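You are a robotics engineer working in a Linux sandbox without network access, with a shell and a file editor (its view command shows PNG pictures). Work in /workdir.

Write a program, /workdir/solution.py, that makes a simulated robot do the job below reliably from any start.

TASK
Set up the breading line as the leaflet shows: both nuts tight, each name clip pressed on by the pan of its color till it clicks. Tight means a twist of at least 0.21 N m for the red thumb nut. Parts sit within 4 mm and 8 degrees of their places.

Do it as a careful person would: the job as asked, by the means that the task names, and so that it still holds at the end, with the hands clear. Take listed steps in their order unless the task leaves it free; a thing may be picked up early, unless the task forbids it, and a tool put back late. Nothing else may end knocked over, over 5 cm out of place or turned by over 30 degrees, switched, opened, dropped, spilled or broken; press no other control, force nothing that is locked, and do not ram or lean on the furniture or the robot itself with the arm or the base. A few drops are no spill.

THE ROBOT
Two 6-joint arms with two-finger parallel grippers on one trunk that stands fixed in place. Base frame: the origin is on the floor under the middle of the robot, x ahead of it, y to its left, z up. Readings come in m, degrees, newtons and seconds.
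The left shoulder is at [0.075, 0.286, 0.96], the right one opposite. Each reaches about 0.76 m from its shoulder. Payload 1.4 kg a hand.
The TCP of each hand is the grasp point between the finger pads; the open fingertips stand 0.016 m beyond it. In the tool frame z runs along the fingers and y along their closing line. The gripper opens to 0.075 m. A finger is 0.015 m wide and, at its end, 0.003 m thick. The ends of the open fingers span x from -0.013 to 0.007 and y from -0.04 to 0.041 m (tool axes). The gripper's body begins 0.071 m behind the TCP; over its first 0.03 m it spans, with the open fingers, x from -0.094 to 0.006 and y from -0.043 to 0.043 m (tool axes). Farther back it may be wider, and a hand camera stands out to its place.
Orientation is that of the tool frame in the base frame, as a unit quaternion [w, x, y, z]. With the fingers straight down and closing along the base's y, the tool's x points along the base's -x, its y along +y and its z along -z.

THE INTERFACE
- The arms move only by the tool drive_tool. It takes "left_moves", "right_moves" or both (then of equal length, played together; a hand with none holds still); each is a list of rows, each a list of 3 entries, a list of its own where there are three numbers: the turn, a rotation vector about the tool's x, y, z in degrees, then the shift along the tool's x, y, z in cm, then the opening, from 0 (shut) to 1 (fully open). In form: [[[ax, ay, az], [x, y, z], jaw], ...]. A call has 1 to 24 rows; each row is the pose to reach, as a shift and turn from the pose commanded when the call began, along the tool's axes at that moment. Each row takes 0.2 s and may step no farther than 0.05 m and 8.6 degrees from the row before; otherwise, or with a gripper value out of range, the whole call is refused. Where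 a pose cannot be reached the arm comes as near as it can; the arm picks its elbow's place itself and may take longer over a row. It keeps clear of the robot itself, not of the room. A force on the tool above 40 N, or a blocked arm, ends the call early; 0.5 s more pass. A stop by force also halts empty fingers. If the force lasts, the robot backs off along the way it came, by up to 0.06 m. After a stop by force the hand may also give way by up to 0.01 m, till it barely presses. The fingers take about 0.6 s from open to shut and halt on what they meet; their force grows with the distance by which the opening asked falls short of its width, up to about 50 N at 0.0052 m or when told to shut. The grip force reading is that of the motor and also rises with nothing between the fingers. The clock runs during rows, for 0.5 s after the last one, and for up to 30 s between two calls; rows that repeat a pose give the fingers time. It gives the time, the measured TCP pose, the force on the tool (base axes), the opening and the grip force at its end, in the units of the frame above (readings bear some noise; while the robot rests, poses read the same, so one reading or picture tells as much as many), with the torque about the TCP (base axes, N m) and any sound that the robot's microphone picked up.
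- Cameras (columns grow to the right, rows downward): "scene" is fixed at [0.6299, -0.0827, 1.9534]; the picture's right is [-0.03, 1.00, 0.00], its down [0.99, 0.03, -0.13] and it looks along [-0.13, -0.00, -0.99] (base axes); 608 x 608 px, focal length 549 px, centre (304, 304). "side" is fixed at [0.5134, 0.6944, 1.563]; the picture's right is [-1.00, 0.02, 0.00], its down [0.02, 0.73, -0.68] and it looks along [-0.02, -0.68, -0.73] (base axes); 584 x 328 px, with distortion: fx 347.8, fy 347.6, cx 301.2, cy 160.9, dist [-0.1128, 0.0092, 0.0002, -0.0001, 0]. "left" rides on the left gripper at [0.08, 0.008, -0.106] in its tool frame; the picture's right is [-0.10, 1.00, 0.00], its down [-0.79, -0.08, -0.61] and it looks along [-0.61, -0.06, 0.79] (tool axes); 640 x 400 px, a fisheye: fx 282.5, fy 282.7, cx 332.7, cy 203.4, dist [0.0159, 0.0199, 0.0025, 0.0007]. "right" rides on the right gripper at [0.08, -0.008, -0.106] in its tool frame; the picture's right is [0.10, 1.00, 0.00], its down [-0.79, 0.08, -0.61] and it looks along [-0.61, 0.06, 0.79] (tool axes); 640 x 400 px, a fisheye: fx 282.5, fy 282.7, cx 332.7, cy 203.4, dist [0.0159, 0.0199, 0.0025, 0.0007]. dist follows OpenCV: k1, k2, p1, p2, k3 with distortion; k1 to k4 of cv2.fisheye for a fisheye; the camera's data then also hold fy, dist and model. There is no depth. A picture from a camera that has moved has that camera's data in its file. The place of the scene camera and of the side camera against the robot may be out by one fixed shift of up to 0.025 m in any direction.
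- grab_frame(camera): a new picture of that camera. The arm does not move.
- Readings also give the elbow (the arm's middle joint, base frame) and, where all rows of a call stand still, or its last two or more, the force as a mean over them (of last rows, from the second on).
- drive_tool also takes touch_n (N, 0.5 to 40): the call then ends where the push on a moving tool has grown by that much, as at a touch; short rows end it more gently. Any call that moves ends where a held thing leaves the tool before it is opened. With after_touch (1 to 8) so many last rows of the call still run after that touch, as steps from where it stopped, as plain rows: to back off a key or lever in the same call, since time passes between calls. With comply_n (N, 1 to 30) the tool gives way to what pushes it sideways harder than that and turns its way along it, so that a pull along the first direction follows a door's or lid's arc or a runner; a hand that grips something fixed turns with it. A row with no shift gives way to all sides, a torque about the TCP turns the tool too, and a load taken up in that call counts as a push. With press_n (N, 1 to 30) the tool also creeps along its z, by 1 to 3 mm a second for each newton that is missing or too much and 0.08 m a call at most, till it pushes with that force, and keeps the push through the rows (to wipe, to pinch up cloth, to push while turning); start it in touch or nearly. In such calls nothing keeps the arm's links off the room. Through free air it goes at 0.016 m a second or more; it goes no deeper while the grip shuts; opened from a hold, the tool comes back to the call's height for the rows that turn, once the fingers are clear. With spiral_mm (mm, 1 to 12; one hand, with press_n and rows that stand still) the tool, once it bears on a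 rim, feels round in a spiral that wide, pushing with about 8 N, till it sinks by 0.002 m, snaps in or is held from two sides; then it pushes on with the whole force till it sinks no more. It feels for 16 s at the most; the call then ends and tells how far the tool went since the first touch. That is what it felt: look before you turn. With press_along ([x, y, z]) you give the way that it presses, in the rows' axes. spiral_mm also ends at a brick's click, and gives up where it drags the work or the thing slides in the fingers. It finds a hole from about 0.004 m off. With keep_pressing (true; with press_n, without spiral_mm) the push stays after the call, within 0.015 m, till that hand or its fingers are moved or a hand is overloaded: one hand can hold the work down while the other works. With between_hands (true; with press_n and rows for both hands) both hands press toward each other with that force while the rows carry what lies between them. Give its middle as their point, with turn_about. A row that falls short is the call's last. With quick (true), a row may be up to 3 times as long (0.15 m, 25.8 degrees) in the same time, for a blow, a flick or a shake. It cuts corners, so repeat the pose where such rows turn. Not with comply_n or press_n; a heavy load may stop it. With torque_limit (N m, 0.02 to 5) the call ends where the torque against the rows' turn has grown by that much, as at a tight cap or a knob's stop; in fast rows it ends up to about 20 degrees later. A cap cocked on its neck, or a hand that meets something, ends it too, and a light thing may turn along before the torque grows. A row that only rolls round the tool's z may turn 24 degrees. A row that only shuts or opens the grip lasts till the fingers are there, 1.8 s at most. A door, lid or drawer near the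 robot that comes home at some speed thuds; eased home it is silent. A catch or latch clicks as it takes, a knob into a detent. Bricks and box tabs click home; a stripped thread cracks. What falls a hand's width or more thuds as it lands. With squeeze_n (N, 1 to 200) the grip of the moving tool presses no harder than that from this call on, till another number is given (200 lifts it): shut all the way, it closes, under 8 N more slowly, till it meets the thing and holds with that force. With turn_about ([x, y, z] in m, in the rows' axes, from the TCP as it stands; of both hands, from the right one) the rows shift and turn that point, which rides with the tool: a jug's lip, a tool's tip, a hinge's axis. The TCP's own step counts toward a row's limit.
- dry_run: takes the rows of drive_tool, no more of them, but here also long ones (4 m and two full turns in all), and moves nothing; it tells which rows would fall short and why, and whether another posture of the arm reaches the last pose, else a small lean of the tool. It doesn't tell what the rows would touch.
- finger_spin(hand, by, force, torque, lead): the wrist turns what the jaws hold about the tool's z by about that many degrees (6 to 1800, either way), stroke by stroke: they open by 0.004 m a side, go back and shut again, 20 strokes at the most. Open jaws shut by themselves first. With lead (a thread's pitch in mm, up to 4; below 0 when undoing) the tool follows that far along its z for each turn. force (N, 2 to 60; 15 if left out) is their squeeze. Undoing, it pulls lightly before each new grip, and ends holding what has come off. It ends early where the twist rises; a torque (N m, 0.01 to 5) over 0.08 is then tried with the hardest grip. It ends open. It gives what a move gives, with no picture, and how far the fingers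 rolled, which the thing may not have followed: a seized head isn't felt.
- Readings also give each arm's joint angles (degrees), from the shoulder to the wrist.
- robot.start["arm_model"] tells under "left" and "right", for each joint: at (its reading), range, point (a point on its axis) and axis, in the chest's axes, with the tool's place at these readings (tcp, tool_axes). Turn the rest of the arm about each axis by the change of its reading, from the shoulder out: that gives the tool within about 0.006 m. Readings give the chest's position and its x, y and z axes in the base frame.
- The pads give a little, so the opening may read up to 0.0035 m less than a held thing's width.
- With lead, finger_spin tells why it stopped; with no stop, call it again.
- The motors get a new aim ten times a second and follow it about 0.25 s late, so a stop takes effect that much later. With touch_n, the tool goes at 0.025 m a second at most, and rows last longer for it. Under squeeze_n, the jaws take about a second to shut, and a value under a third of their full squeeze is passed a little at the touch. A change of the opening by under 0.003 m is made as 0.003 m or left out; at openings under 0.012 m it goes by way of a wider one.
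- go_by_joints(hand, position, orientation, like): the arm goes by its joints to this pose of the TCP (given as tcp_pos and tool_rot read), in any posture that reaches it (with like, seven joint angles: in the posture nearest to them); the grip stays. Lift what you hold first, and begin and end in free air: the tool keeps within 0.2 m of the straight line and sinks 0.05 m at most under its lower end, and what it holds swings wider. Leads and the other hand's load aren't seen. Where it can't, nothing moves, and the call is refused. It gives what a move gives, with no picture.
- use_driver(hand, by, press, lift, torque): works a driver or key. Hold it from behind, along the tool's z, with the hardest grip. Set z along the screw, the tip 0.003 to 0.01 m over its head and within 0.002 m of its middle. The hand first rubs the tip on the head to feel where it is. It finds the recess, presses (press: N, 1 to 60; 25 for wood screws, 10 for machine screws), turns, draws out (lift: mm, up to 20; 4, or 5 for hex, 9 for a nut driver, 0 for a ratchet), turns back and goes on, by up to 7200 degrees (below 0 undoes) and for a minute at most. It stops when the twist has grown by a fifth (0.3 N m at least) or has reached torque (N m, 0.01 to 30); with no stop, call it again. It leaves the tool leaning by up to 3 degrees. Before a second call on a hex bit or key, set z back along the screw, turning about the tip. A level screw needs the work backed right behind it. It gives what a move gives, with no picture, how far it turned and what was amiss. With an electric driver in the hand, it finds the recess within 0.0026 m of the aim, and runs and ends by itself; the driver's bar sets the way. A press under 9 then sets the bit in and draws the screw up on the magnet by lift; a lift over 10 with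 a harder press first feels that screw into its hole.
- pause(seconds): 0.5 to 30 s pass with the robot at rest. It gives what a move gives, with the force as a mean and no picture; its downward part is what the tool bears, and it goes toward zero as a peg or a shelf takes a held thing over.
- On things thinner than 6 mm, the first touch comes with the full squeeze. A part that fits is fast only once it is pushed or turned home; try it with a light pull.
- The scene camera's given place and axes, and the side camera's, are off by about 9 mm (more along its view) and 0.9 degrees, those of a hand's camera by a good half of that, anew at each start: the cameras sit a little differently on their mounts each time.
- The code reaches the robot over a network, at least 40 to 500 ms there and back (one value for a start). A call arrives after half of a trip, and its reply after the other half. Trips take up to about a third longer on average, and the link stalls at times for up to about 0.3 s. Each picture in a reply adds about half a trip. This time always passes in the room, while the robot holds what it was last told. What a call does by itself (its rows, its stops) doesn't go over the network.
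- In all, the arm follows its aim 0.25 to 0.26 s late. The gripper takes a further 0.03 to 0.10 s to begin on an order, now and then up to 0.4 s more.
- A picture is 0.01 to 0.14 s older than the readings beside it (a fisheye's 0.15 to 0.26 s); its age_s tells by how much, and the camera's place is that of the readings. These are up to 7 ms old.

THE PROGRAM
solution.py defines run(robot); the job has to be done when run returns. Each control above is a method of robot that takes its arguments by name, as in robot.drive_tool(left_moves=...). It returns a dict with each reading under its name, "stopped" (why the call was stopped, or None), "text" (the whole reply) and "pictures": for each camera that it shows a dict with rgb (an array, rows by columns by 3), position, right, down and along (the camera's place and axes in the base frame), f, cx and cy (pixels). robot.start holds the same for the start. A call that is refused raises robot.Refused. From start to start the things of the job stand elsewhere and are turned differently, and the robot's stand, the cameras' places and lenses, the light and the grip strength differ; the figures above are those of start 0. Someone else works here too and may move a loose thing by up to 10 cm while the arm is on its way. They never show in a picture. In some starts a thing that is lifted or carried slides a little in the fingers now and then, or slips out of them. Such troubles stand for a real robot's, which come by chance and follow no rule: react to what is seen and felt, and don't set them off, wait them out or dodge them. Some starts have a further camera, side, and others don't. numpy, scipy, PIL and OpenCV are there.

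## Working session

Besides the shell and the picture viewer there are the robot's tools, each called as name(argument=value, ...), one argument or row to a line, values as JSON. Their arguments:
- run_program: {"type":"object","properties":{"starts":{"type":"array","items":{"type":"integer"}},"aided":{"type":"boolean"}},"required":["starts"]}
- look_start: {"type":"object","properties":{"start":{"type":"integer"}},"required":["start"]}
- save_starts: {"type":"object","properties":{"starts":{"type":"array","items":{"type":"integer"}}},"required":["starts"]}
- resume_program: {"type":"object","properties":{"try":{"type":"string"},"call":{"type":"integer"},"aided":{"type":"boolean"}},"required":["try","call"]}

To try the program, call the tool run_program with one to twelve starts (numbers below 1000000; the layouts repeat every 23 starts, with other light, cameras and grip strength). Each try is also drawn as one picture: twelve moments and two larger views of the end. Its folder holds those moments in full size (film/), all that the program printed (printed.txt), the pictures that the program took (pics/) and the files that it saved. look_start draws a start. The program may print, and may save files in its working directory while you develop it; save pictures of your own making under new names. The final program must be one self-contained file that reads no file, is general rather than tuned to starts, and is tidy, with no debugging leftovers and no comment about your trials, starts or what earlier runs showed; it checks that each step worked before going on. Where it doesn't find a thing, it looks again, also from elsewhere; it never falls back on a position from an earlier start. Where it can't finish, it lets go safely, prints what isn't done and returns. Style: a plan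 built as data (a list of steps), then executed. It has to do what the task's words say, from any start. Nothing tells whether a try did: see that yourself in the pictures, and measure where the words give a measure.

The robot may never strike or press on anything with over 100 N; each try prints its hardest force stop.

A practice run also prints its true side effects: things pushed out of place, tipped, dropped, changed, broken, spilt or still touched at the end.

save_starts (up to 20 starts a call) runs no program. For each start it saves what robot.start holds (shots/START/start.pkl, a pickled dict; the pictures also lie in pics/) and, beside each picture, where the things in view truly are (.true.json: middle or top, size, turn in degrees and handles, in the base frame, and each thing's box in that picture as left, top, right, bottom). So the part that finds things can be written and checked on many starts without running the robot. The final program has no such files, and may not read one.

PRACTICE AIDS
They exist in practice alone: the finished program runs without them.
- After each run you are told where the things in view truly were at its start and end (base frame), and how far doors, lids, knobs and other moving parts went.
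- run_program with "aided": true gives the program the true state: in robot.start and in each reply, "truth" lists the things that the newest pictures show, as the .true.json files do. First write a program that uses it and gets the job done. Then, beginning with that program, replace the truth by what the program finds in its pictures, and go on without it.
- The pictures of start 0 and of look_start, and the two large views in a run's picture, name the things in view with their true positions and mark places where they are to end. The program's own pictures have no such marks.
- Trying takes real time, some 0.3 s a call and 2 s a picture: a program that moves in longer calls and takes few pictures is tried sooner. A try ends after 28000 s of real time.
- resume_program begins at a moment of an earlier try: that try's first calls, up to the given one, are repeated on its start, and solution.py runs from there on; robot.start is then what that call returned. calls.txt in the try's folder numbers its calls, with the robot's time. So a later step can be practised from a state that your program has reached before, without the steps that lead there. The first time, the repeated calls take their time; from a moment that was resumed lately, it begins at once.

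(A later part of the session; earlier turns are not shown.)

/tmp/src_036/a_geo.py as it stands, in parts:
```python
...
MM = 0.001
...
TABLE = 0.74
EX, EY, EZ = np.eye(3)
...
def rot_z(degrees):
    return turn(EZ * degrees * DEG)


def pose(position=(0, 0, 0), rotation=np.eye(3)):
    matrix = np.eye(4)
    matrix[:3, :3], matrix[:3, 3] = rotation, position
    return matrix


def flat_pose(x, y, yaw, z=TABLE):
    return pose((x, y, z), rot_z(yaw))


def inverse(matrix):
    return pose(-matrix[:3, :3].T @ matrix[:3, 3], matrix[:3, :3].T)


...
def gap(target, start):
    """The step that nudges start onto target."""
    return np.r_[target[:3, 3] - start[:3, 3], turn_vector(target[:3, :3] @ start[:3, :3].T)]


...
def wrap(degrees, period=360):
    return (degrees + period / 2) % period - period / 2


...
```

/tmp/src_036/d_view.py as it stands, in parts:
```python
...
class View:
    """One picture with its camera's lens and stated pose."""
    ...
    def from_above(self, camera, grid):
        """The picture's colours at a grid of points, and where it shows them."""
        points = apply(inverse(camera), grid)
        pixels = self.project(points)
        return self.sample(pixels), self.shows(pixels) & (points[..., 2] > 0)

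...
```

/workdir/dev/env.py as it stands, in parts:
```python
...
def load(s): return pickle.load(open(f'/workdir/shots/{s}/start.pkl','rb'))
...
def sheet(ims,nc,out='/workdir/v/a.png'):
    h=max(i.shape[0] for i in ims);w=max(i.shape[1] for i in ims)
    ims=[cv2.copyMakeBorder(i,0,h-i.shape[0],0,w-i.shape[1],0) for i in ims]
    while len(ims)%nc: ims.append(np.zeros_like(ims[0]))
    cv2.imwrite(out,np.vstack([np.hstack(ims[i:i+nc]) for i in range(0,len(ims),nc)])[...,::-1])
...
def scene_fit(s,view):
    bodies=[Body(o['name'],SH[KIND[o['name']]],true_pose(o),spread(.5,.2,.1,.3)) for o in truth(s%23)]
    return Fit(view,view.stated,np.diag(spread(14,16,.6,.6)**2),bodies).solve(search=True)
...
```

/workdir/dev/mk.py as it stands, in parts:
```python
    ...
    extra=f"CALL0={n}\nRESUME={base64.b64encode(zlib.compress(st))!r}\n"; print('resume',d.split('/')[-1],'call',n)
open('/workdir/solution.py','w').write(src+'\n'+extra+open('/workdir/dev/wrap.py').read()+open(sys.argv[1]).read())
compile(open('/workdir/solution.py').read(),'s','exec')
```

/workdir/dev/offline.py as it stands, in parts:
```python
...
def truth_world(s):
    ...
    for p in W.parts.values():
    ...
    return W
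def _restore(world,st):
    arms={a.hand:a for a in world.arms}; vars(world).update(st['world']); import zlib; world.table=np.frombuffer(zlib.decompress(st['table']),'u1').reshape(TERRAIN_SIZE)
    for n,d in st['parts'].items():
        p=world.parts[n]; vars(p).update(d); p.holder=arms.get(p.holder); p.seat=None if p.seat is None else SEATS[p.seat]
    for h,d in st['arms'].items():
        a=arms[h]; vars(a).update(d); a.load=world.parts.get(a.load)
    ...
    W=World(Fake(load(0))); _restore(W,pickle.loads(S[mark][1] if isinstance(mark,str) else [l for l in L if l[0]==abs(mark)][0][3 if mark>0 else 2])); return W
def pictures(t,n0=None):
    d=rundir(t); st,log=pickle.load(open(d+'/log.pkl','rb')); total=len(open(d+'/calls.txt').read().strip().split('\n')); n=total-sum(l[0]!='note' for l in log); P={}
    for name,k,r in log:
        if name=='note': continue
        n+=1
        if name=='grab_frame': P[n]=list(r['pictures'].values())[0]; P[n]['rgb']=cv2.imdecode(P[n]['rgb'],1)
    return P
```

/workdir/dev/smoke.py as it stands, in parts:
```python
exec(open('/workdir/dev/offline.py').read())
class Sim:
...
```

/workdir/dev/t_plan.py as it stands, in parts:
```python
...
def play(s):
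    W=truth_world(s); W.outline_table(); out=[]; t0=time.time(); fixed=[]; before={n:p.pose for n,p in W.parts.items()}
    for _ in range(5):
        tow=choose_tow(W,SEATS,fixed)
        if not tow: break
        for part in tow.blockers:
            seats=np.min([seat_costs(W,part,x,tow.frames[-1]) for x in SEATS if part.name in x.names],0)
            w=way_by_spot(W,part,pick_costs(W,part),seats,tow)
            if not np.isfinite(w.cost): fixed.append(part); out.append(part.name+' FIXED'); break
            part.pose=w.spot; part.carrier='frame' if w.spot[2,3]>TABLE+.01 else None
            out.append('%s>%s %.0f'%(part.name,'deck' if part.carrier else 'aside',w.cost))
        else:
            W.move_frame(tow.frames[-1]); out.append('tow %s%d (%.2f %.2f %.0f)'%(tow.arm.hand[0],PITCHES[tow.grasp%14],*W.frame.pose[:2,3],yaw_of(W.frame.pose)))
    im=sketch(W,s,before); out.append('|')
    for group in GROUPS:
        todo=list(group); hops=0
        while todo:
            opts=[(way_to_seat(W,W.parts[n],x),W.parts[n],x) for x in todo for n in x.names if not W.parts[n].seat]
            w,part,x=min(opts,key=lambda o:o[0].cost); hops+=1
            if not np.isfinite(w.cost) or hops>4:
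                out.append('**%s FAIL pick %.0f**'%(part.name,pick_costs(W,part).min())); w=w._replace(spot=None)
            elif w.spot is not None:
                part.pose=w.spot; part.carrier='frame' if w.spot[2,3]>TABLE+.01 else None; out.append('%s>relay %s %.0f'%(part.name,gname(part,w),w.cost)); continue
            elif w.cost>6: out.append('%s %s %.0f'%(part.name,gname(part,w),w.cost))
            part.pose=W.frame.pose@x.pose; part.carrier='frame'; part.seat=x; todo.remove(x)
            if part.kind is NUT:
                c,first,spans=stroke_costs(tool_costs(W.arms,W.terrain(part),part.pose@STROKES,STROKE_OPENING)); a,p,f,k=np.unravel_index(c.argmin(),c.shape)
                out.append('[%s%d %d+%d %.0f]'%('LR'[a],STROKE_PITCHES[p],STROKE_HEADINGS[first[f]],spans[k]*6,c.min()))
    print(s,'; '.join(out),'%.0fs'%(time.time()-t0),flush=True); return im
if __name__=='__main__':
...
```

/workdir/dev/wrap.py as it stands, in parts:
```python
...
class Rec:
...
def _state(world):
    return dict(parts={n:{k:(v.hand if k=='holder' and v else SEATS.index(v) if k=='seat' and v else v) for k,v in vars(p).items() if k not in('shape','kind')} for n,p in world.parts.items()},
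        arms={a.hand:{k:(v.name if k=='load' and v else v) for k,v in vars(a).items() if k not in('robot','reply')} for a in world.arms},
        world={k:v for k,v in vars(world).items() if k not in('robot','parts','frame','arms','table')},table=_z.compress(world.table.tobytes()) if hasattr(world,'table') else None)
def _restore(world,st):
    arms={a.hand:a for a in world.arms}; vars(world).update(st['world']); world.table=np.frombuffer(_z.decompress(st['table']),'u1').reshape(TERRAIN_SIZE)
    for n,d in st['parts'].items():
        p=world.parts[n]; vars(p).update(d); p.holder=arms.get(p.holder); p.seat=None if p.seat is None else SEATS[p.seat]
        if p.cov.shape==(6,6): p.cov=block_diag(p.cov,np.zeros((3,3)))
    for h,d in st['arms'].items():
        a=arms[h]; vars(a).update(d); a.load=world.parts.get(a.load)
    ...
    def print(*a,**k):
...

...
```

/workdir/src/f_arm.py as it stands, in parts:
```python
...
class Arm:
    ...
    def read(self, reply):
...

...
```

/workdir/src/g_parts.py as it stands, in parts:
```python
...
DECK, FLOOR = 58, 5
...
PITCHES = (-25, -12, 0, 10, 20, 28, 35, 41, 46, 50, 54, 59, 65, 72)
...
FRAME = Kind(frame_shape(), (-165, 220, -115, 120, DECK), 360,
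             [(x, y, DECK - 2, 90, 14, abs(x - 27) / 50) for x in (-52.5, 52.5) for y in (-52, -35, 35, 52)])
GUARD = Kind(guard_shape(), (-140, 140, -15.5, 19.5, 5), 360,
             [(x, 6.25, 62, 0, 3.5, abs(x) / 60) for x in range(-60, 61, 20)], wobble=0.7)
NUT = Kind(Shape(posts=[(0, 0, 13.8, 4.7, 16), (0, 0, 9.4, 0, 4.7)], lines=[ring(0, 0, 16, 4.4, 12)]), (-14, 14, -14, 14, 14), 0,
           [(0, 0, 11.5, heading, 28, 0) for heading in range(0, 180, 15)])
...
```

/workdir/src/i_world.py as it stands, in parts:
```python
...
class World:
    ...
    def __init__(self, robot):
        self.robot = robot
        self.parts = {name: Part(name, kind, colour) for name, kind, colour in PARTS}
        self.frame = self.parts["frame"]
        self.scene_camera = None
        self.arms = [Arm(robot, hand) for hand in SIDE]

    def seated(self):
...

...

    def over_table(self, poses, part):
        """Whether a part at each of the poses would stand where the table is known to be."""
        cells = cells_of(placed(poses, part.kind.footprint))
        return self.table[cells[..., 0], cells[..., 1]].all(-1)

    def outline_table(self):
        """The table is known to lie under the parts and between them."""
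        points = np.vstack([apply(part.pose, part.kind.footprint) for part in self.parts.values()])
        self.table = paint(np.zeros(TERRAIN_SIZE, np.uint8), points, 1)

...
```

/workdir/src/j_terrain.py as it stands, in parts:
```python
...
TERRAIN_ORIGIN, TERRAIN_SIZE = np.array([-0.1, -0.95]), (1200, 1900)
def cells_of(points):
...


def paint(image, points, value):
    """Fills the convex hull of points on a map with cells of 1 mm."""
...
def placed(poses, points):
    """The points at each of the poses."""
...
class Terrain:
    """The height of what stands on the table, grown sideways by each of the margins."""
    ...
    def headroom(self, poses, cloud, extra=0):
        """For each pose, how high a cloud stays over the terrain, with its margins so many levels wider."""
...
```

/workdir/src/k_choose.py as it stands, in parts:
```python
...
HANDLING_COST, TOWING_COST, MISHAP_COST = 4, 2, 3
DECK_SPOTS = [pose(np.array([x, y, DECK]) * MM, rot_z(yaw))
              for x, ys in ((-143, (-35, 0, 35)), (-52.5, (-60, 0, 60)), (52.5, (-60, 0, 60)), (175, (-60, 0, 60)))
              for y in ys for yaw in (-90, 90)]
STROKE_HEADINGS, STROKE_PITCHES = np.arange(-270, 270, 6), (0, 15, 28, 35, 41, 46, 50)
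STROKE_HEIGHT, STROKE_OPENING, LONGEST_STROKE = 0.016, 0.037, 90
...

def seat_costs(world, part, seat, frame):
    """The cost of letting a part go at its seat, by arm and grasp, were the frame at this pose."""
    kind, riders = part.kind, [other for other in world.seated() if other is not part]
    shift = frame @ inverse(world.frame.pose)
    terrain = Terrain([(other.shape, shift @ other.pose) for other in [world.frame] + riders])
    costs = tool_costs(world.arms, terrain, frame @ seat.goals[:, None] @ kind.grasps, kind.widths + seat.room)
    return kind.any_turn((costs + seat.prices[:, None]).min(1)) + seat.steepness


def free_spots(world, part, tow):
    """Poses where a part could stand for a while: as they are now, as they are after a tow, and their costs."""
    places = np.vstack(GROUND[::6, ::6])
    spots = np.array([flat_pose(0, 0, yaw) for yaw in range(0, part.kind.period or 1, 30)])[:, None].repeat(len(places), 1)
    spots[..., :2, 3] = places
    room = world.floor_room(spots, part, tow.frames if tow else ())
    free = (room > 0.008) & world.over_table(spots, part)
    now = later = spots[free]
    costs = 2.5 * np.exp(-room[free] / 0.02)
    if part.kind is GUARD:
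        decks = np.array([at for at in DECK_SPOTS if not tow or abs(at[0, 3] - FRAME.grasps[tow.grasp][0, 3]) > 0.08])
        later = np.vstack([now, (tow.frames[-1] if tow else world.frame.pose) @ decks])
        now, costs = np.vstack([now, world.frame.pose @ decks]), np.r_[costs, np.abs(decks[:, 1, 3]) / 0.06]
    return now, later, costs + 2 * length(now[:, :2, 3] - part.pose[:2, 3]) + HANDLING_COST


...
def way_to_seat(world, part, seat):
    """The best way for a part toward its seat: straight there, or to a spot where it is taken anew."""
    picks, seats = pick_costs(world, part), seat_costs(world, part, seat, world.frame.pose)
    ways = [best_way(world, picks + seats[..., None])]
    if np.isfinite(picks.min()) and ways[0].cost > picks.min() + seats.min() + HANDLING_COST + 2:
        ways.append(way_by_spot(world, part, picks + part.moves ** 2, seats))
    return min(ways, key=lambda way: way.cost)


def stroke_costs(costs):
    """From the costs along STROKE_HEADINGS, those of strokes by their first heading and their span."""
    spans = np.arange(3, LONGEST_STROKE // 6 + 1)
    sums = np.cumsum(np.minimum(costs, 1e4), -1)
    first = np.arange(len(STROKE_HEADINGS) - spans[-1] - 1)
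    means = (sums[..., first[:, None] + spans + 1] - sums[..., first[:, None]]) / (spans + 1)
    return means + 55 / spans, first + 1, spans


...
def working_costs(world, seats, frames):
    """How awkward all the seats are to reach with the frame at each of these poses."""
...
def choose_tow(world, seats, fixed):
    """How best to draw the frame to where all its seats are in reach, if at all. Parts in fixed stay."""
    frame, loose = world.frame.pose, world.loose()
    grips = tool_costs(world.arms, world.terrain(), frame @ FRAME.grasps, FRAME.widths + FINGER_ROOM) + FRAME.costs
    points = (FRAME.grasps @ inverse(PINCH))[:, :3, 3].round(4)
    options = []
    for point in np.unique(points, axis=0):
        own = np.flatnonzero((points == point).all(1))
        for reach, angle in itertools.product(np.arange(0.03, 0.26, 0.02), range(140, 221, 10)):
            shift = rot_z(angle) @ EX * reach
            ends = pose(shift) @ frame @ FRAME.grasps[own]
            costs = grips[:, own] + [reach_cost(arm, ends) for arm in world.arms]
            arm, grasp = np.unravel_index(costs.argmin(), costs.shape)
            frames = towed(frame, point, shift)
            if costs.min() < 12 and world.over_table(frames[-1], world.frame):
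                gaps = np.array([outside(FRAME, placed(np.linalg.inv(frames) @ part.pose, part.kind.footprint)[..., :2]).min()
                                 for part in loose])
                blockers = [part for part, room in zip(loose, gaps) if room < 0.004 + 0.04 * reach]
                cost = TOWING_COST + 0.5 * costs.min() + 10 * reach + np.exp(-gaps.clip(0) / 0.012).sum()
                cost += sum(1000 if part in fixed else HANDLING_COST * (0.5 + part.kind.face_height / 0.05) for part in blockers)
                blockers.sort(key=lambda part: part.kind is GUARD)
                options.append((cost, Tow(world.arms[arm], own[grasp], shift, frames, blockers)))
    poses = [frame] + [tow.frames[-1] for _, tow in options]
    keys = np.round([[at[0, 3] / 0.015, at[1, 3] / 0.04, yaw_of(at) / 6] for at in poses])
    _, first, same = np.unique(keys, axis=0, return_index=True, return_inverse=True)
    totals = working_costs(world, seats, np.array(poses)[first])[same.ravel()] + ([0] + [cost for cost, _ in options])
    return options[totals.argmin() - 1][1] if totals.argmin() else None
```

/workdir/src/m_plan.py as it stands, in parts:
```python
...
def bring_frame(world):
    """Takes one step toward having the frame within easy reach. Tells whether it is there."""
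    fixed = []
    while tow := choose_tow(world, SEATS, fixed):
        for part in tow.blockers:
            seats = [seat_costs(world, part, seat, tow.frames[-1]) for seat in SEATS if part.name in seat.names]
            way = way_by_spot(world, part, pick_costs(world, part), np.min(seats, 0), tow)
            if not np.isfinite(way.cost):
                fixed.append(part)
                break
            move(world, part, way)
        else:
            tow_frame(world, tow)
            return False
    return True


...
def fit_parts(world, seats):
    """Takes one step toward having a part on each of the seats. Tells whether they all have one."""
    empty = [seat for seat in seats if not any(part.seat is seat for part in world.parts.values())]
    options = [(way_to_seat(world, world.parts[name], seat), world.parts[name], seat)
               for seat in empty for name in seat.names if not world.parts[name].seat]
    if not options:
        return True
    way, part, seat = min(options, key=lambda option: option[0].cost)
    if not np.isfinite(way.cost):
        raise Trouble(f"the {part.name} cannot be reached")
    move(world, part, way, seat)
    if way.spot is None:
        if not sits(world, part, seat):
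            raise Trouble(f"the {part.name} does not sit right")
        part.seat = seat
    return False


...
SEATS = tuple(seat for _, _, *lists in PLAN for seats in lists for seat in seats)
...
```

View /workdir/v/a.png

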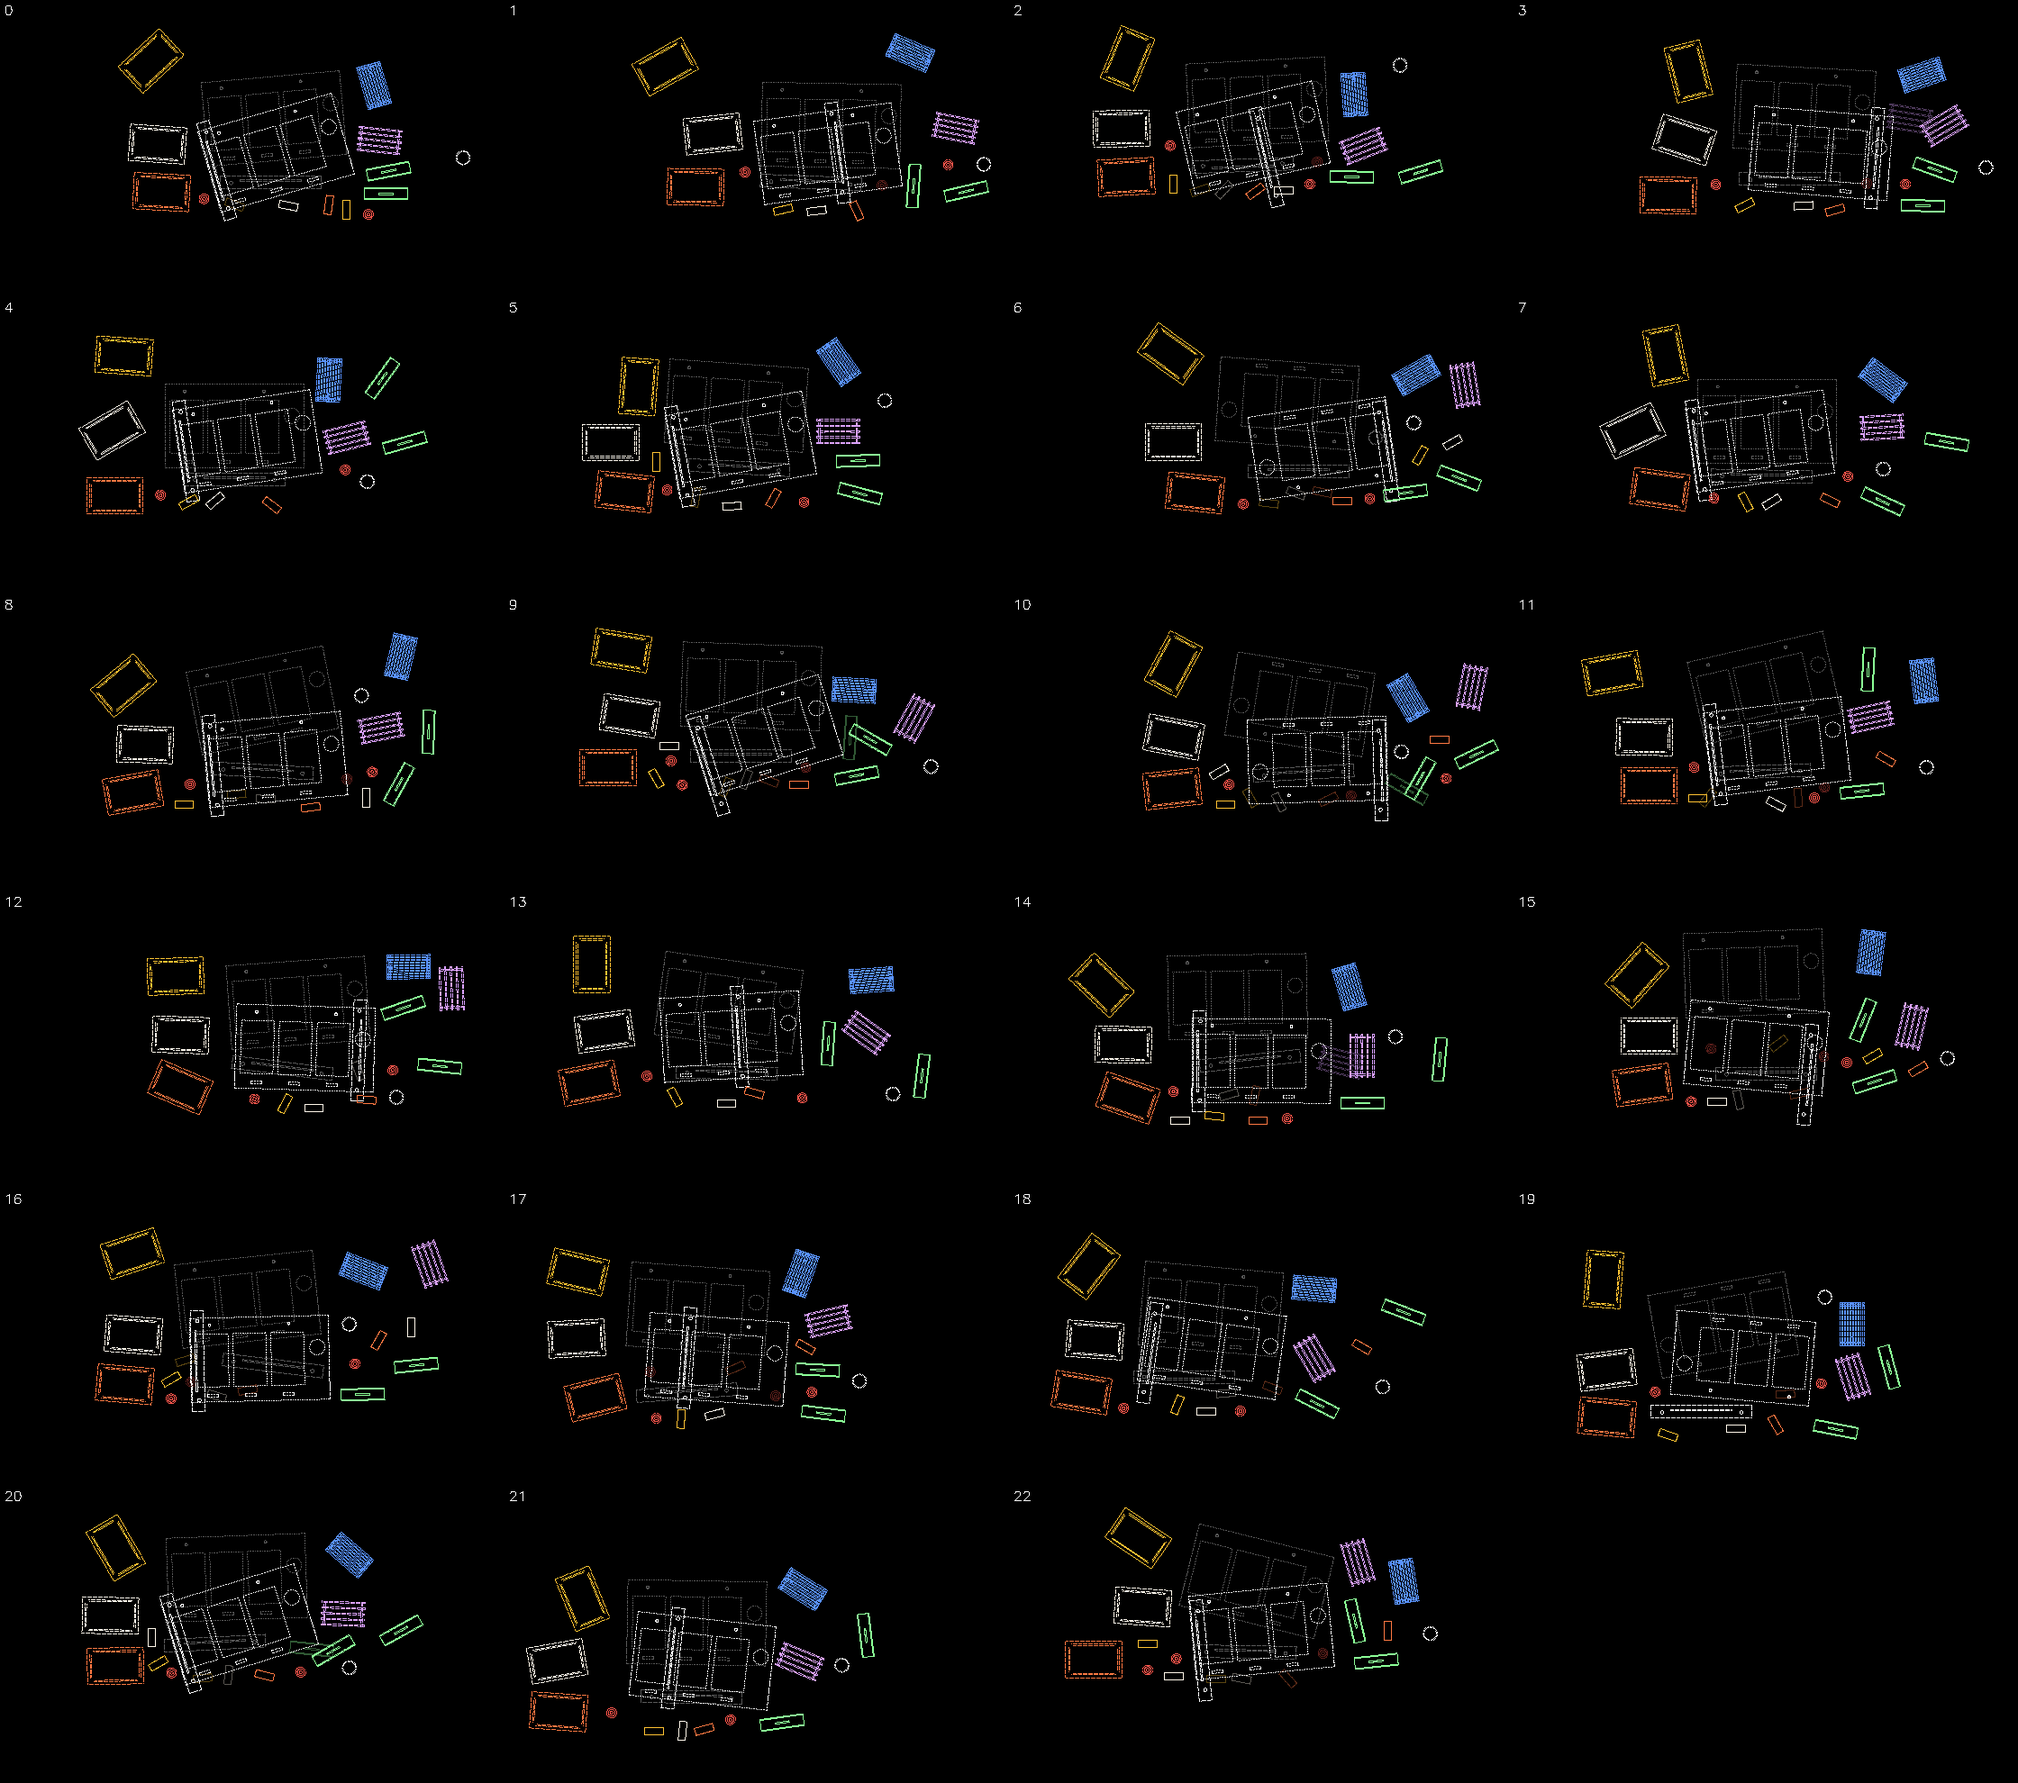

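```bash
cd /workdir; export OMP_NUM_THREADS=1 OPENBLAS_NUM_THREADS=1; cat > /tmp/t.py <<'E'
exec(open('/workdir/dev/offline.py').read())
ims=[]
for s in (0,2,4,7,9,13,14,17,19,20,21,22):
    W=truth_world(s); W.outline_table(); v=View(load(s)['pictures']['scene']); cam=scene_fit(s,v).camera
    G=np.stack(np.meshgrid(np.arange(0.6,0.1,-0.003),np.arange(0.75,-0.75,-0.003),indexing='ij'),-1)
    im,_=v.from_above(cam,np.dstack([G,np.full(G.shape[:2],TABLE)])); im=im.clip(0,255).astype('u1').copy()
    c=cells_of(G); m=W.table[c[...,0],c[...,1]]; cs,_=cv2.findContours(m,0,1); cv2.drawContours(im,cs,-1,(255,0,255),1)
    for x in (0.2,0.3,0.4): cv2.putText(im,'- %.1f'%x,(0,int((0.6-x)/.003)+4),0,.4,(255,255,0))
    cv2.putText(im,str(s),(4,16),0,.5,(255,255,255)); ims.append(im)
sheet(ims,3)
E
python /tmp/t.py
```

```text
(no output)
```

View /workdir/v/a.png

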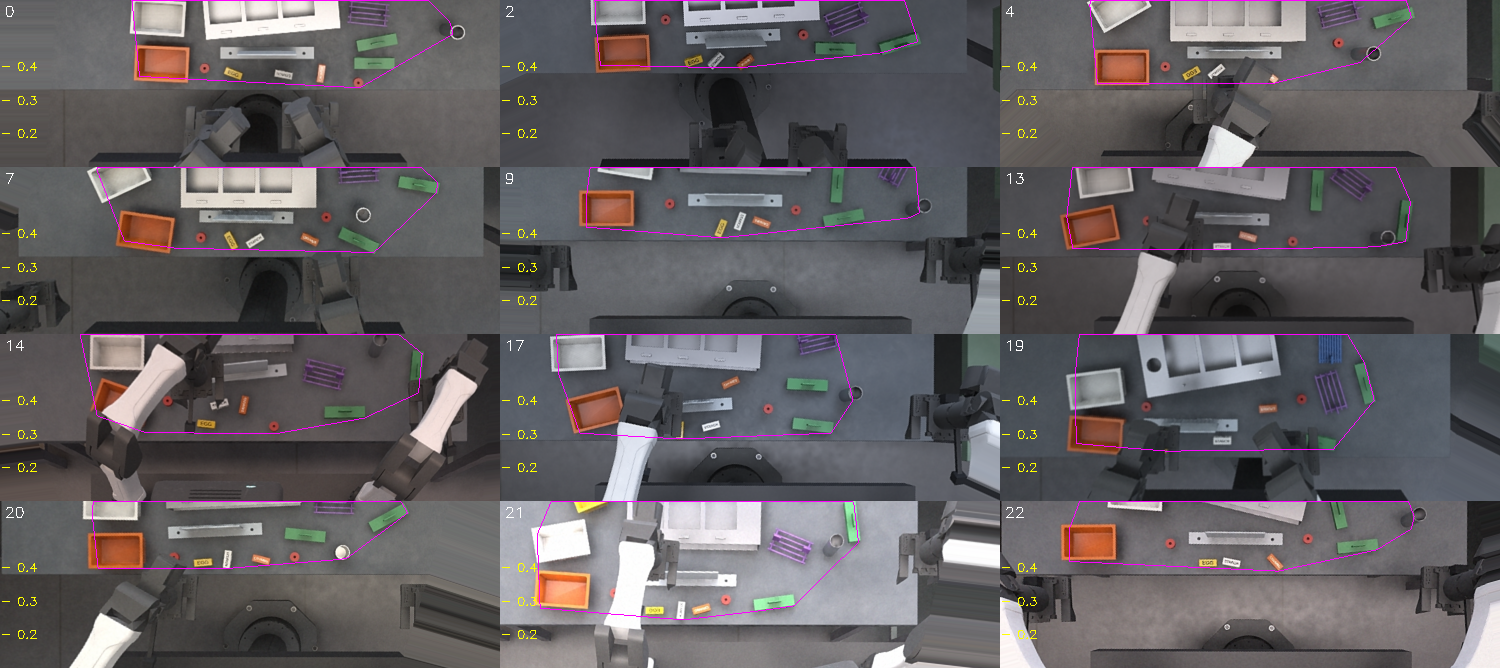

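```bash
cd /workdir; export OMP_NUM_THREADS=1 OPENBLAS_NUM_THREADS=1; python - <<'E'
def sub(f,a,b):
    s=open(f).read(); assert s.count(a)==1,(f,a); open(f,'w').write(s.replace(a,b))
sub('src/i_world.py','''    def over_table(self, poses, part):
        """Whether a part at each of the poses would stand where the table is known to be."""
        cells = cells_of(placed(poses, part.kind.footprint))
        return self.table[cells[..., 0], cells[..., 1]].all(-1)
''','''    def overhang(self, poses, part):
        """How far a part at each of the poses would stand out beyond where the table is known to be."""
        points = placed(poses, part.kind.footprint)[..., :2]
        return np.maximum(self.table[0] - points, points - self.table[1]).max((-1, -2))
''')
sub('src/i_world.py','''        self.table = paint(np.zeros(TERRAIN_SIZE, np.uint8), points, 1)''','''        self.table = np.array([points.min(0), points.max(0)])[:, :2]''')
sub('src/i_world.py','''        self.scene_camera = None
''','''        self.scene_camera = self.leaflet = self.table = None
        self.troubled = False
''')
sub('src/k_choose.py','free = (room > 0.008) & world.over_table(spots, part)','free = (room > 0.008) & (world.overhang(spots, part) < 0)')
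sub('src/k_choose.py','world.over_table(frames[-1], world.frame):','(overhang := world.overhang(frames[-1], world.frame)) < 0.03:')
sub('src/k_choose.py','+ 10 * reach + np.exp(-gaps.clip(0) / 0.012).sum()','+ 10 * reach + np.exp(-gaps.clip(0) / 0.012).sum()\n                cost += max(overhang - 0.012, 0) / 0.01')
sub('src/k_choose.py','HANDLING_COST * (0.5 + part.kind.face_height / 0.05)','HANDLING_COST * (0.3 + part.kind.face_height / 0.05)')
sub('dev/t_plan.py',"else None; out.append('%s>relay","else None; part.moves+=1; out.append('%s>relay")
sub('dev/wrap.py',"if k not in('robot','parts','frame','arms','table')},table=_z.compress(world.table.tobytes()) if hasattr(world,'table') else None)","if k not in('robot','parts','frame','arms')})")
sub('dev/wrap.py',"; world.table=np.frombuffer(_z.decompress(st['table']),'u1').reshape(TERRAIN_SIZE)","\n    if 'table' in st: world.table=np.array([[.3,-.5],[.8,.5]])")
sub('dev/offline.py',"; import zlib; world.table=np.frombuffer(zlib.decompress(st['table']),'u1').reshape(TERRAIN_SIZE)","")
s=open('dev/t_plan.py').read()
s=s.replace("print(s,'; '.join(out),","print(s,'; '.join(out).replace('>aside','>').replace(' clip','C').replace(' grid','').replace(' pan','').replace('>relay','>>'),")
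open('dev/t_plan.py','w').write(s)
E
time python dev/t_plan.py 2>&1 | sort -n | cut -c1-420
```

```text
0 eggC> 6; guard>deck 11; tow l35 (0.52 -0.04 -74); |; nut 2>> R0 7; [L50 -12+90 4]; nut 1>> L28 20; nut 1 R41 8; [R50 -264+48 8]; yellow>> L50t15 12 31s
1 nut 2> 5; eggC> 5; crumbsC> 6; starchC> 6; guard>deck 7; tow r20 (0.46 -0.18 -96); |; [R50 -258+78 5]; nut 1 L41 10; [L50 18+60 6]; yellow>> L50 10; **sifting FAIL pick inf** 31s
2 bridge 2> 5; nut 2> 6; eggC> 6; crumbsC> 6; starchC> 6; guard>deck 14; tow r41 (0.50 0.03 -93); |; guard R41 7; [R50 -258+78 5]; [L50 12+66 5]; yellow>> L54 10; sifting R41 10; cup>> R65 12 29s
3 nut 2> 6; eggC> 5; starchC> 6; guard>deck 11; tow r41 (0.49 -0.07 -76); |; [L50 -12+90 4]; [R50 -258+54 7]; yellow>> L50 8; sifting>> R54 10 28s
4 draining> 6; eggC> 5; crumbsC> 5; starchC> 7; guard>deck 8; tow l28 (0.45 0.03 -91); |; [L50 -6+84 4]; [R50 -258+84 4]; yellow>> L54 12; bridge 1>> R54 10 35s
5 nut 1> 6; eggC> 7; crumbsC> 5; guard>deck 11; tow l28 (0.52 0.08 -78); |; [L50 -6+84 4]; nut 1 R41 10; [R50 -258+42 9]; sifting>> R54t-15 13; bridge 1>> R0 7 20s
6 orange> 5; nut 1> 5; eggC> 7; crumbsC> 9; starchC> 7; guard>deck 8; tow r35 (0.47 -0.09 93); |; [R0 168+78 5]; [L50 -222+90 4]; white>> L10 9; yellow>> L54 14; **yellow FAIL pick 1**; draining>> R54 12; sifting>> R54 13 49s
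7 nut 1> 5; eggC> 6; starchC> 6; guard>deck 10; tow l28 (0.50 0.03 -80); |; [L50 -6+84 4]; nut 2>> R10 16; nut 2 R41 7; [R50 -258+54 7]; yellow>> L50 9; sifting>> R50 9 35s
8 nut 1> 6; eggC> 6; crumbsC> 5; starchC> 6; guard>deck 9; tow r41 (0.44 0.03 -91); |; [L50 -6+84 4]; [R50 102+90 4]; yellow L28t15 7; sifting>> R50 10 24s
9 nut 2> 5; eggC> 5; crumbsC> 6; starchC> 6; guard>deck 11; tow l41 (0.52 0.03 -72); |; [L50 -12+90 4]; nut 2 R46 12; [R50 102+30 12]; yellow>> L59 13; sifting>> R41 8 30s
10 nut 1> 5; nut 2> 5; eggC> 7; crumbsC> 7; starchC> 7; guard>deck 8; tow r35 (0.47 -0.16 91); |; [R0 156+90 5]; [L50 138+90 4]; white>> L10 7; yellow>> L50 10; **yellow FAIL pick 0**; draining>> R46 10 45s
11 nut 1> 5; nut 2> 5; eggC> 5; crumbsC> 5; starchC> 6; guard>deck 9; tow r50 (0.45 0.06 -91); |; [L50 0+78 4]; [R50 102+84 4]; yellow>> L50 8; sifting R41 9; bridge 1>> R50 11 46s
12 starchC> 5; guard>deck 12; tow r41 (0.52 -0.12 -92); |; guard R35 7; [R50 -258+66 5]; nut 2>> R0 13; nut 2 L41 8; [L50 24+54 7]; yellow>> L50 9; draining>> R46 7; sifting>> R50 11 27s
13 guard>deck 15; tow l41 (0.55 0.10 -87); eggC> 5; crumbsC> 6; tow l28 (0.50 0.10 -81); |; [L50 0+78 4]; nut 2 R41 8; [R50 -258+48 7]; yellow>> L50 8; sifting>> R46 21; sifting R46 15; bridge 1>> R10 7 38s
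14 draining> 5; crumbsC> 5; starchC> 5; guard> 11; tow l35 (0.48 0.03 -90); |; [R50 102+78 5]; [L50 0+84 4] 17s
15 nut 1> 7; nut 2> 5; eggC> 7; crumbsC> 5; starchC> 7; guard>deck 13; tow l54 (0.48 0.01 -93); |; [R50 102+84 4]; [L50 6+72 5]; yellow L35t15 8; sifting>> R50t15 12 25s
16 nut 1> 7; eggC> 9; crumbsC> 6; starchC> 6; guard>deck 10; tow r35 (0.46 0.03 -91); |; [R50 102+84 4]; nut 2>> R0 24; nut 2>> R10 25; nut 2>> R10 28; **nut 2 FAIL pick 0**; [L50 0+78 4]; yellow>> L50 9; draining>> R50t-15 11; sifting>> R54 14 49s
17 nut 1> 5; nut 2> 6; crumbsC> 8; guard>deck 10; tow l20 (0.48 0.14 -94); |; [L50 12+66 5]; nut 1 R41 6; [R50 -258+78 4]; yellow L41 9; sifting>> R54t30 15; bridge 1>> R0 5 23s
18 eggC> 6; crumbsC> 5; starchC> 6; guard>deck 9; tow l20 (0.47 0.16 -77); |; [L46 -12+84 4]; nut 1>> L0 15; nut 1 R41 9; [R50 -258+48 8]; yellow>> L50 8; sifting>> R41 9; bridge 1>> R28 8 36s
19 nut 1> 6; crumbsC> 6; guard>deck 7; tow l35 (0.45 0.10 83); |; [R46 -42+90 4]; [L0 -72+90 5]; yellow>> L50 7; starchC>> L50t15 14; cup>> R46 7 28s
20 draining> 7; bridge 1> 7; eggC> 7; crumbsC> 6; starchC> 7; guard>deck 11; tow l35 (0.55 0.03 -69); |; [L50 -12+90 4]; nut 2 R50 17; [R50 -264+18 2520]; yellow>> L50 9; sifting>> R54t-15 14 25s
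21 guard>deck 8; tow l35 (0.47 0.18 -96); |; [L50 18+60 6]; [R50 102+84 4]; sifting>> R46 7 18s
22 nut 2> 7; eggC> 5; crumbsC> 5; starchC> 6; guard>deck 12; tow l41 (0.51 0.03 -80); |; [L50 -6+84 4]; nut 2>> L50 14; nut 2 R41 6; [R50 -258+54 7]; yellow>> L59 15; draining>> R46 7 37s
real	6m22.193s
user	10m47.573s
sys	1m5.551s
```

```bash
cd /workdir; export OMP_NUM_THREADS=1 OPENBLAS_NUM_THREADS=1; python - <<'E'
def sub(f,a,b):
    s=open(f).read(); assert s.count(a)==1,(f,a); open(f,'w').write(s.replace(a,b))
sub('src/g_parts.py','''             [(x, y, DECK - 2, 90, 14, abs(x - 27) / 50) for x in (-52.5, 52.5) for y in (-52, -35, 35, 52)])''',
'''             [(x, y, DECK - 2, 90, 14, abs(x - 27) / 50) for x in (-52.5, 52.5) for y in (-52, -35, 35, 52)]
             + [(x, y, DECK - 2, 0, width, 0.5) for x in (-80, -20, 22, 80, 128) for y, width in ((-94.25, 41.5), (95.75, 44.5))])''')
sub('src/k_choose.py','''DECK_SPOTS = [pose(np.array([x, y, DECK]) * MM, rot_z(yaw))
              for x, ys in ((-143, (-35, 0, 35)), (-52.5, (-60, 0, 60)), (52.5, (-60, 0, 60)), (175, (-60, 0, 60)))
              for y in ys for yaw in (-90, 90)]
''','''# Where a part can stand on the frame's deck for a while: x, y, yaw and a cost.
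DECK_SPOTS = {GUARD: [(x, y * step, yaw, abs(y)) for x, step in ((-143, 35), (-52.5, 60), (52.5, 60), (175, 60))
                      for y in (-1, 0, 1) for yaw in (-90, 90)],
              NUT: [(x, -94, 0, 2) for x in (-52.5, 52.5)]}
''')
sub('src/k_choose.py','''    if part.kind is GUARD:
        decks = np.array([at for at in DECK_SPOTS if not tow or abs(at[0, 3] - FRAME.grasps[tow.grasp][0, 3]) > 0.08])
        later = np.vstack([now, (tow.frames[-1] if tow else world.frame.pose) @ decks])
        now, costs = np.vstack([now, world.frame.pose @ decks]), np.r_[costs, np.abs(decks[:, 1, 3]) / 0.06]
''','''    terrain, sole = world.terrain(part), (part.kind.footprint + 0.012 * EZ, np.full(len(part.kind.footprint), 4))
    for x, y, yaw, cost in DECK_SPOTS.get(part.kind, ()):
        at = flat_pose(x * MM, y * MM, yaw, DECK * MM)
        if terrain.headroom(world.frame.pose @ at, sole) > 0 and not (tow and abs(gap(at, FRAME.grasps[tow.grasp])[0]) < 0.08):
            later = np.vstack([later, [(tow.frames[-1] if tow else world.frame.pose) @ at]])
            now, costs = np.vstack([now, [world.frame.pose @ at]]), np.r_[costs, cost]
''')
sub('src/k_choose.py','''def seat_costs(world, part, seat, frame):
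    """The cost of letting a part go at its seat, by arm and grasp, were the frame at this pose."""
    kind, riders = part.kind, [other for other in world.seated() if other is not part]
    shift = frame @ inverse(world.frame.pose)
    terrain = Terrain([(other.shape, shift @ other.pose) for other in [world.frame] + riders])
''','''def seat_costs(world, seat, frame, also=()):
    """The cost of letting a part go at a seat, by arm and grasp, were the frame at this pose and more seats taken."""
    kind, shift = seat.kind, frame @ inverse(world.frame.pose)
    terrain = Terrain([(other.shape, shift @ other.pose) for other in [world.frame] + world.seated()]
                      + [(other.kind.shape, frame @ other.pose) for other in also])
''')
sub('src/k_choose.py','seat_costs(world, part, seat, world.frame.pose)','seat_costs(world, seat, world.frame.pose)')
sub('src/k_choose.py','''def stroke_costs(''','''def hindrance(world, seat, empty):
    """How much harder the other empty seats get to reach once this one is taken."""
    costs = [[min(seat_costs(world, other, world.frame.pose, also).min(), 30) for also in ([seat], [])]
             for other in empty if other is not seat]
    return sum(after - before for after, before in costs)


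def stroke_costs(''')
sub('src/k_choose.py','''        for reach, angle in itertools.product(np.arange(0.03, 0.26, 0.02), range(140, 221, 10)):
''','''        if grips[:, own].min() > 12:
            continue
        for reach, angle in itertools.product(np.arange(0.03, 0.26, 0.02), range(130, 231, 10)):
''')
sub('src/m_plan.py','seat_costs(world, part, seat, tow.frames[-1])','seat_costs(world, seat, tow.frames[-1])')
sub('src/m_plan.py','''    way, part, seat = min(options, key=lambda option: option[0].cost)
''','''    way, part, seat = min(options, key=lambda option: option[0].cost + hindrance(world, option[2], empty))
''')
sub('dev/t_plan.py','seat_costs(W,part,x,','seat_costs(W,x,')
sub('dev/t_plan.py','key=lambda o:o[0].cost)','key=lambda o:o[0].cost+hindrance(W,o[2],todo))')
sub('dev/t_plan.py',"tow.arm.hand[0],PITCHES[tow.grasp%14],*W","tow.arm.hand[0]+'s'*int(tow.grasp>=224),PITCHES[tow.grasp%14],*W")
E
time python dev/t_plan.py 0 1 2 5 6 7 9 10 12 13 16 18 20 22 2>&1 | sort -n | cut -c1-420
```

```text
0 eggC> 5; starchC> 5; guard>deck 17; tow ls28 (0.49 -0.05 -67); |; guard R20 11; [L50 -24+90 4]; nut 2 R41 7; [R50 -258+42 9]; yellow>> L50t15 11 39s
1 nut 2> 6; guard>deck 12; tow rs0 (0.51 -0.17 -86); |; guard R28 7; [R50 102+54 6]; nut 1>> L20 16; nut 1 L46 11; [L50 18+60 6]; yellow>> L50 9; **sifting FAIL pick inf**; eggC R41 8 37s
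2 bridge 2> 5; nut 2> 6; eggC> 6; crumbsC> 6; starchC> 6; guard>deck 14; tow r41 (0.50 0.03 -93); |; guard R41 7; [R50 -258+78 5]; [L50 12+66 5]; yellow>> L54 10; sifting R41 10; cup>> R65 12 37s
5 draining> 7; eggC> 5; crumbsC> 6; guard>deck 13; tow ls41 (0.52 0.03 -84); |; guard L41 6; [L50 0+78 5]; nut 2 R41 6; [R50 102+54 6]; sifting>> R50t-15 13 28s
6 orange> 5; nut 1> 5; eggC> 7; crumbsC> 9; starchC> 7; guard>deck 8; tow r35 (0.47 -0.09 93); |; [R0 168+78 5]; [L50 -222+90 4]; white>> L10 9; yellow>> L54 14; **yellow FAIL pick 1**; draining>> R54 12; sifting>> R54 13 60s
7 nut 1> 5; eggC> 6; crumbsC> 5; starchC> 6; guard>deck 9; tow ls35 (0.45 0.03 -89); |; [L50 -6+84 4]; nut 2>> R46 10; [R50 96+90 4]; yellow>> L50 9; sifting>> R50 9 48s
9 nut 2> 5; eggC> 5; crumbsC> 6; starchC> 6; guard>deck 11; tow l41 (0.52 0.03 -72); |; [L50 -12+90 4]; nut 2 R46 12; [R50 102+30 12]; yellow>> L59 13; sifting>> R41 8 35s
10 nut 2> 5; crumbsC> 12; guard>deck 9; tow r28 (0.50 -0.17 69); starchC FIXED; cup> 5; tow ls35 (0.49 -0.18 73); |; [R50 -54+72 5]; [L50 162+72 5]; white>> L10 6; yellow>> L50 10; **yellow FAIL pick 0**; sifting R28t15 7; draining>> R46 8; starchC>> L-12 6 57s
12 starchC> 5; guard>deck 12; tow r41 (0.52 -0.12 -92); |; guard R35 7; [R50 -258+66 5]; nut 2>> R0 13; nut 2 L41 8; [L50 24+54 7]; yellow>> L50 9; draining>> R46 7; sifting>> R50 11 34s
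13 guard>deck 15; tow l41 (0.55 0.10 -87); tow rs20 (0.53 0.11 -91); |; guard L35 9; [L50 24+54 6]; nut 1>> L0 17; nut 1 R41 9; [R50 102+54 7]; yellow>> L50 8; draining>> R10 6; sifting>> R46 9; bridge 1>> R10 7 42s
16 nut 1> 7; eggC> 8; crumbsC> 6; starchC> 7; guard>deck 9; tow ls41 (0.45 0.07 -88); |; [R50 -258+78 4]; nut 2>> R10 7; [L50 -6+84 4]; yellow>> L50 9; draining>> R50t-15 11; sifting>> R46t15 15 43s
18 eggC> 6; crumbsC> 5; starchC> 8; guard>deck 10; tow ls10 (0.47 0.16 -84); |; [L50 0+78 5]; nut 2 R41 11; [R50 102+60 6]; yellow>> L50 8; sifting>> R41 9; bridge 1>> R28 8 40s
20 draining> 7; bridge 1> 7; eggC> 7; crumbsC> 6; starchC> 7; guard>deck 11; tow l35 (0.55 0.03 -69); tow rs0 (0.53 0.04 -74); |; [L50 -12+90 4]; nut 2 R46 12; [R50 102+30 12]; yellow>> L50 9; sifting>> R54t15 15 32s
22 nut 2> 7; eggC> 5; crumbsC> 5; starchC> 6; guard>deck 12; tow l41 (0.51 0.03 -80); |; [L50 -6+84 4]; nut 2>> L10 13; nut 2 R41 6; [R50 -258+54 7]; yellow>> L59 15; draining>> R46 7 38s
real	5m4.926s
user	8m26.197s
sys	0m54.952s
```

```bash
cd /workdir; export OMP_NUM_THREADS=1 OPENBLAS_NUM_THREADS=1; grep -n "def choose_tow" -A32 src/k_choose.py | head -50; cat > /tmp/t.py <<'E'
exec(open('/workdir/dev/offline.py').read())
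W=truth_world(0)
for x in (0.44,0.47,0.49,0.51,0.53):
    print(x,[ (working_costs(W,SEATS,np.array([flat_pose(x,y,yaw) for yaw in (-100,-90,-80,-70)]))).round() for y in (-0.16,-0.05,0.03,0.1,0.18)])
for x in (0.44,0.47,0.49,0.51,0.53):
    print(x,[ (working_costs(W,SEATS,np.array([flat_pose(x,y,yaw) for yaw in (70,80,90,100)]))).round() for y in (-0.16,-0.1,-0.03,0.05,0.12)])
E
python /tmp/t.py
```

```text
199:def choose_tow(world, seats, fixed):
200-    """How best to draw the frame to where all its seats are in reach, if at all. Parts in fixed stay."""
201-    frame, loose = world.frame.pose, world.loose()
202-    grips = tool_costs(world.arms, world.terrain(), frame @ FRAME.grasps, FRAME.widths + FINGER_ROOM) + FRAME.costs
203-    points = (FRAME.grasps @ inverse(PINCH))[:, :3, 3].round(4)
204-    options = []
205-    for point in np.unique(points, axis=0):
206-        own = np.flatnonzero((points == point).all(1))
207-        if grips[:, own].min() > 12:
208-            continue
209-        for reach, angle in itertools.product(np.arange(0.03, 0.26, 0.02), range(130, 231, 10)):
210-            shift = rot_z(angle) @ EX * reach
211-            ends = pose(shift) @ frame @ FRAME.grasps[own]
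212-            costs = grips[:, own] + [reach_cost(arm, ends) for arm in world.arms]
213-            arm, grasp = np.unravel_index(costs.argmin(), costs.shape)
214-            frames = towed(frame, point, shift)
215-            if costs.min() < 12 and (overhang := world.overhang(frames[-1], world.frame)) < 0.03:
216-                gaps = np.array([outside(FRAME, placed(np.linalg.inv(frames) @ part.pose, part.kind.footprint)[..., :2]).min()
217-                                 for part in loose])
218-                blockers = [part for part, room in zip(loose, gaps) if room < 0.004 + 0.04 * reach]
219-                cost = TOWING_COST + 0.5 * costs.min() + 10 * reach + np.exp(-gaps.clip(0) / 0.012).sum()
220-                cost += max(overhang - 0.012, 0) / 0.01
221-                cost += sum(1000 if part in fixed else HANDLING_COST * (0.3 + part.kind.face_height / 0.05) for part in blockers)
222-                blockers.sort(key=lambda part: part.kind is GUARD)
223-                options.append((cost, Tow(world.arms[arm], own[grasp], shift, frames, blockers)))
224-    poses = [frame] + [tow.frames[-1] for _, tow in options]
225-    keys = np.round([[at[0, 3] / 0.015, at[1, 3] / 0.04, yaw_of(at) / 6] for at in poses])
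226-    _, first, same = np.unique(keys, axis=0, return_index=True, return_inverse=True)
227-    totals = working_costs(world, seats, np.array(poses)[first])[same.ravel()] + ([0] + [cost for cost, _ in options])
228-    return options[totals.argmin() - 1][1] if totals.argmin() else None
229-
230-
0.44 [array([12., 11., 12., 13.]), array([11., 11., 12., 12.]), array([12., 12., 11., 12.]), array([12., 11., 11., 13.]), array([12., 11., 12., 15.])]
0.47 [array([14., 13., 15., 16.]), array([13., 14., 14., 15.]), array([14., 14., 13., 15.]), array([15., 13., 13., 16.]), array([15., 14., 15., 28.])]
0.49 [array([17., 16., 17., 19.]), array([16., 16., 16., 17.]), array([16., 17., 16., 17.]), array([18., 15., 16., 19.]), array([17., 17., 20., 49.])]
0.51 [array([23., 19., 21., 23.]), array([18., 19., 19., 20.]), array([19., 20., 19., 20.]), array([21., 19., 20., 27.]), array([21., 21., 52., 52.])]
0.53 [array([53., 25., 56., 59.]), array([23., 24., 23., 24.]), array([22., 25., 23., 28.]), array([56., 23., 25., 54.]), array([57., 30., 55., 56.])]
0.44 [array([14., 13., 12., 12.]), array([15., 15., 14., 12.]), array([14., 14., 14., 14.]), array([13., 14., 14., 14.]), array([12., 12., 13., 14.])]
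0.47 [array([16., 16., 13., 13.]), array([20., 18., 16., 15.]), array([17., 17., 16., 17.]), array([15., 15., 16., 17.]), array([13., 14., 16., 17.])]
0.49 [array([19., 18., 16., 14.]), array([55., 54., 19., 17.]), array([22., 21., 20., 20.]), array([19., 18., 20., 20.]), array([16., 16., 18., 55.])]
0.51 [array([56., 56., 18., 17.]), array([58., 57., 57., 22.]), array([62., 26., 25., 25.]), array([22., 24., 25., 61.]), array([20., 19., 56., 57.])]
0.53 [array([60., 58., 57., 21.]), array([63., 62., 61., 61.]), array([101., 101.,  65.,  64.]), array([ 99.,  65., 102., 101.]), array([24., 60., 60., 62.])]
```

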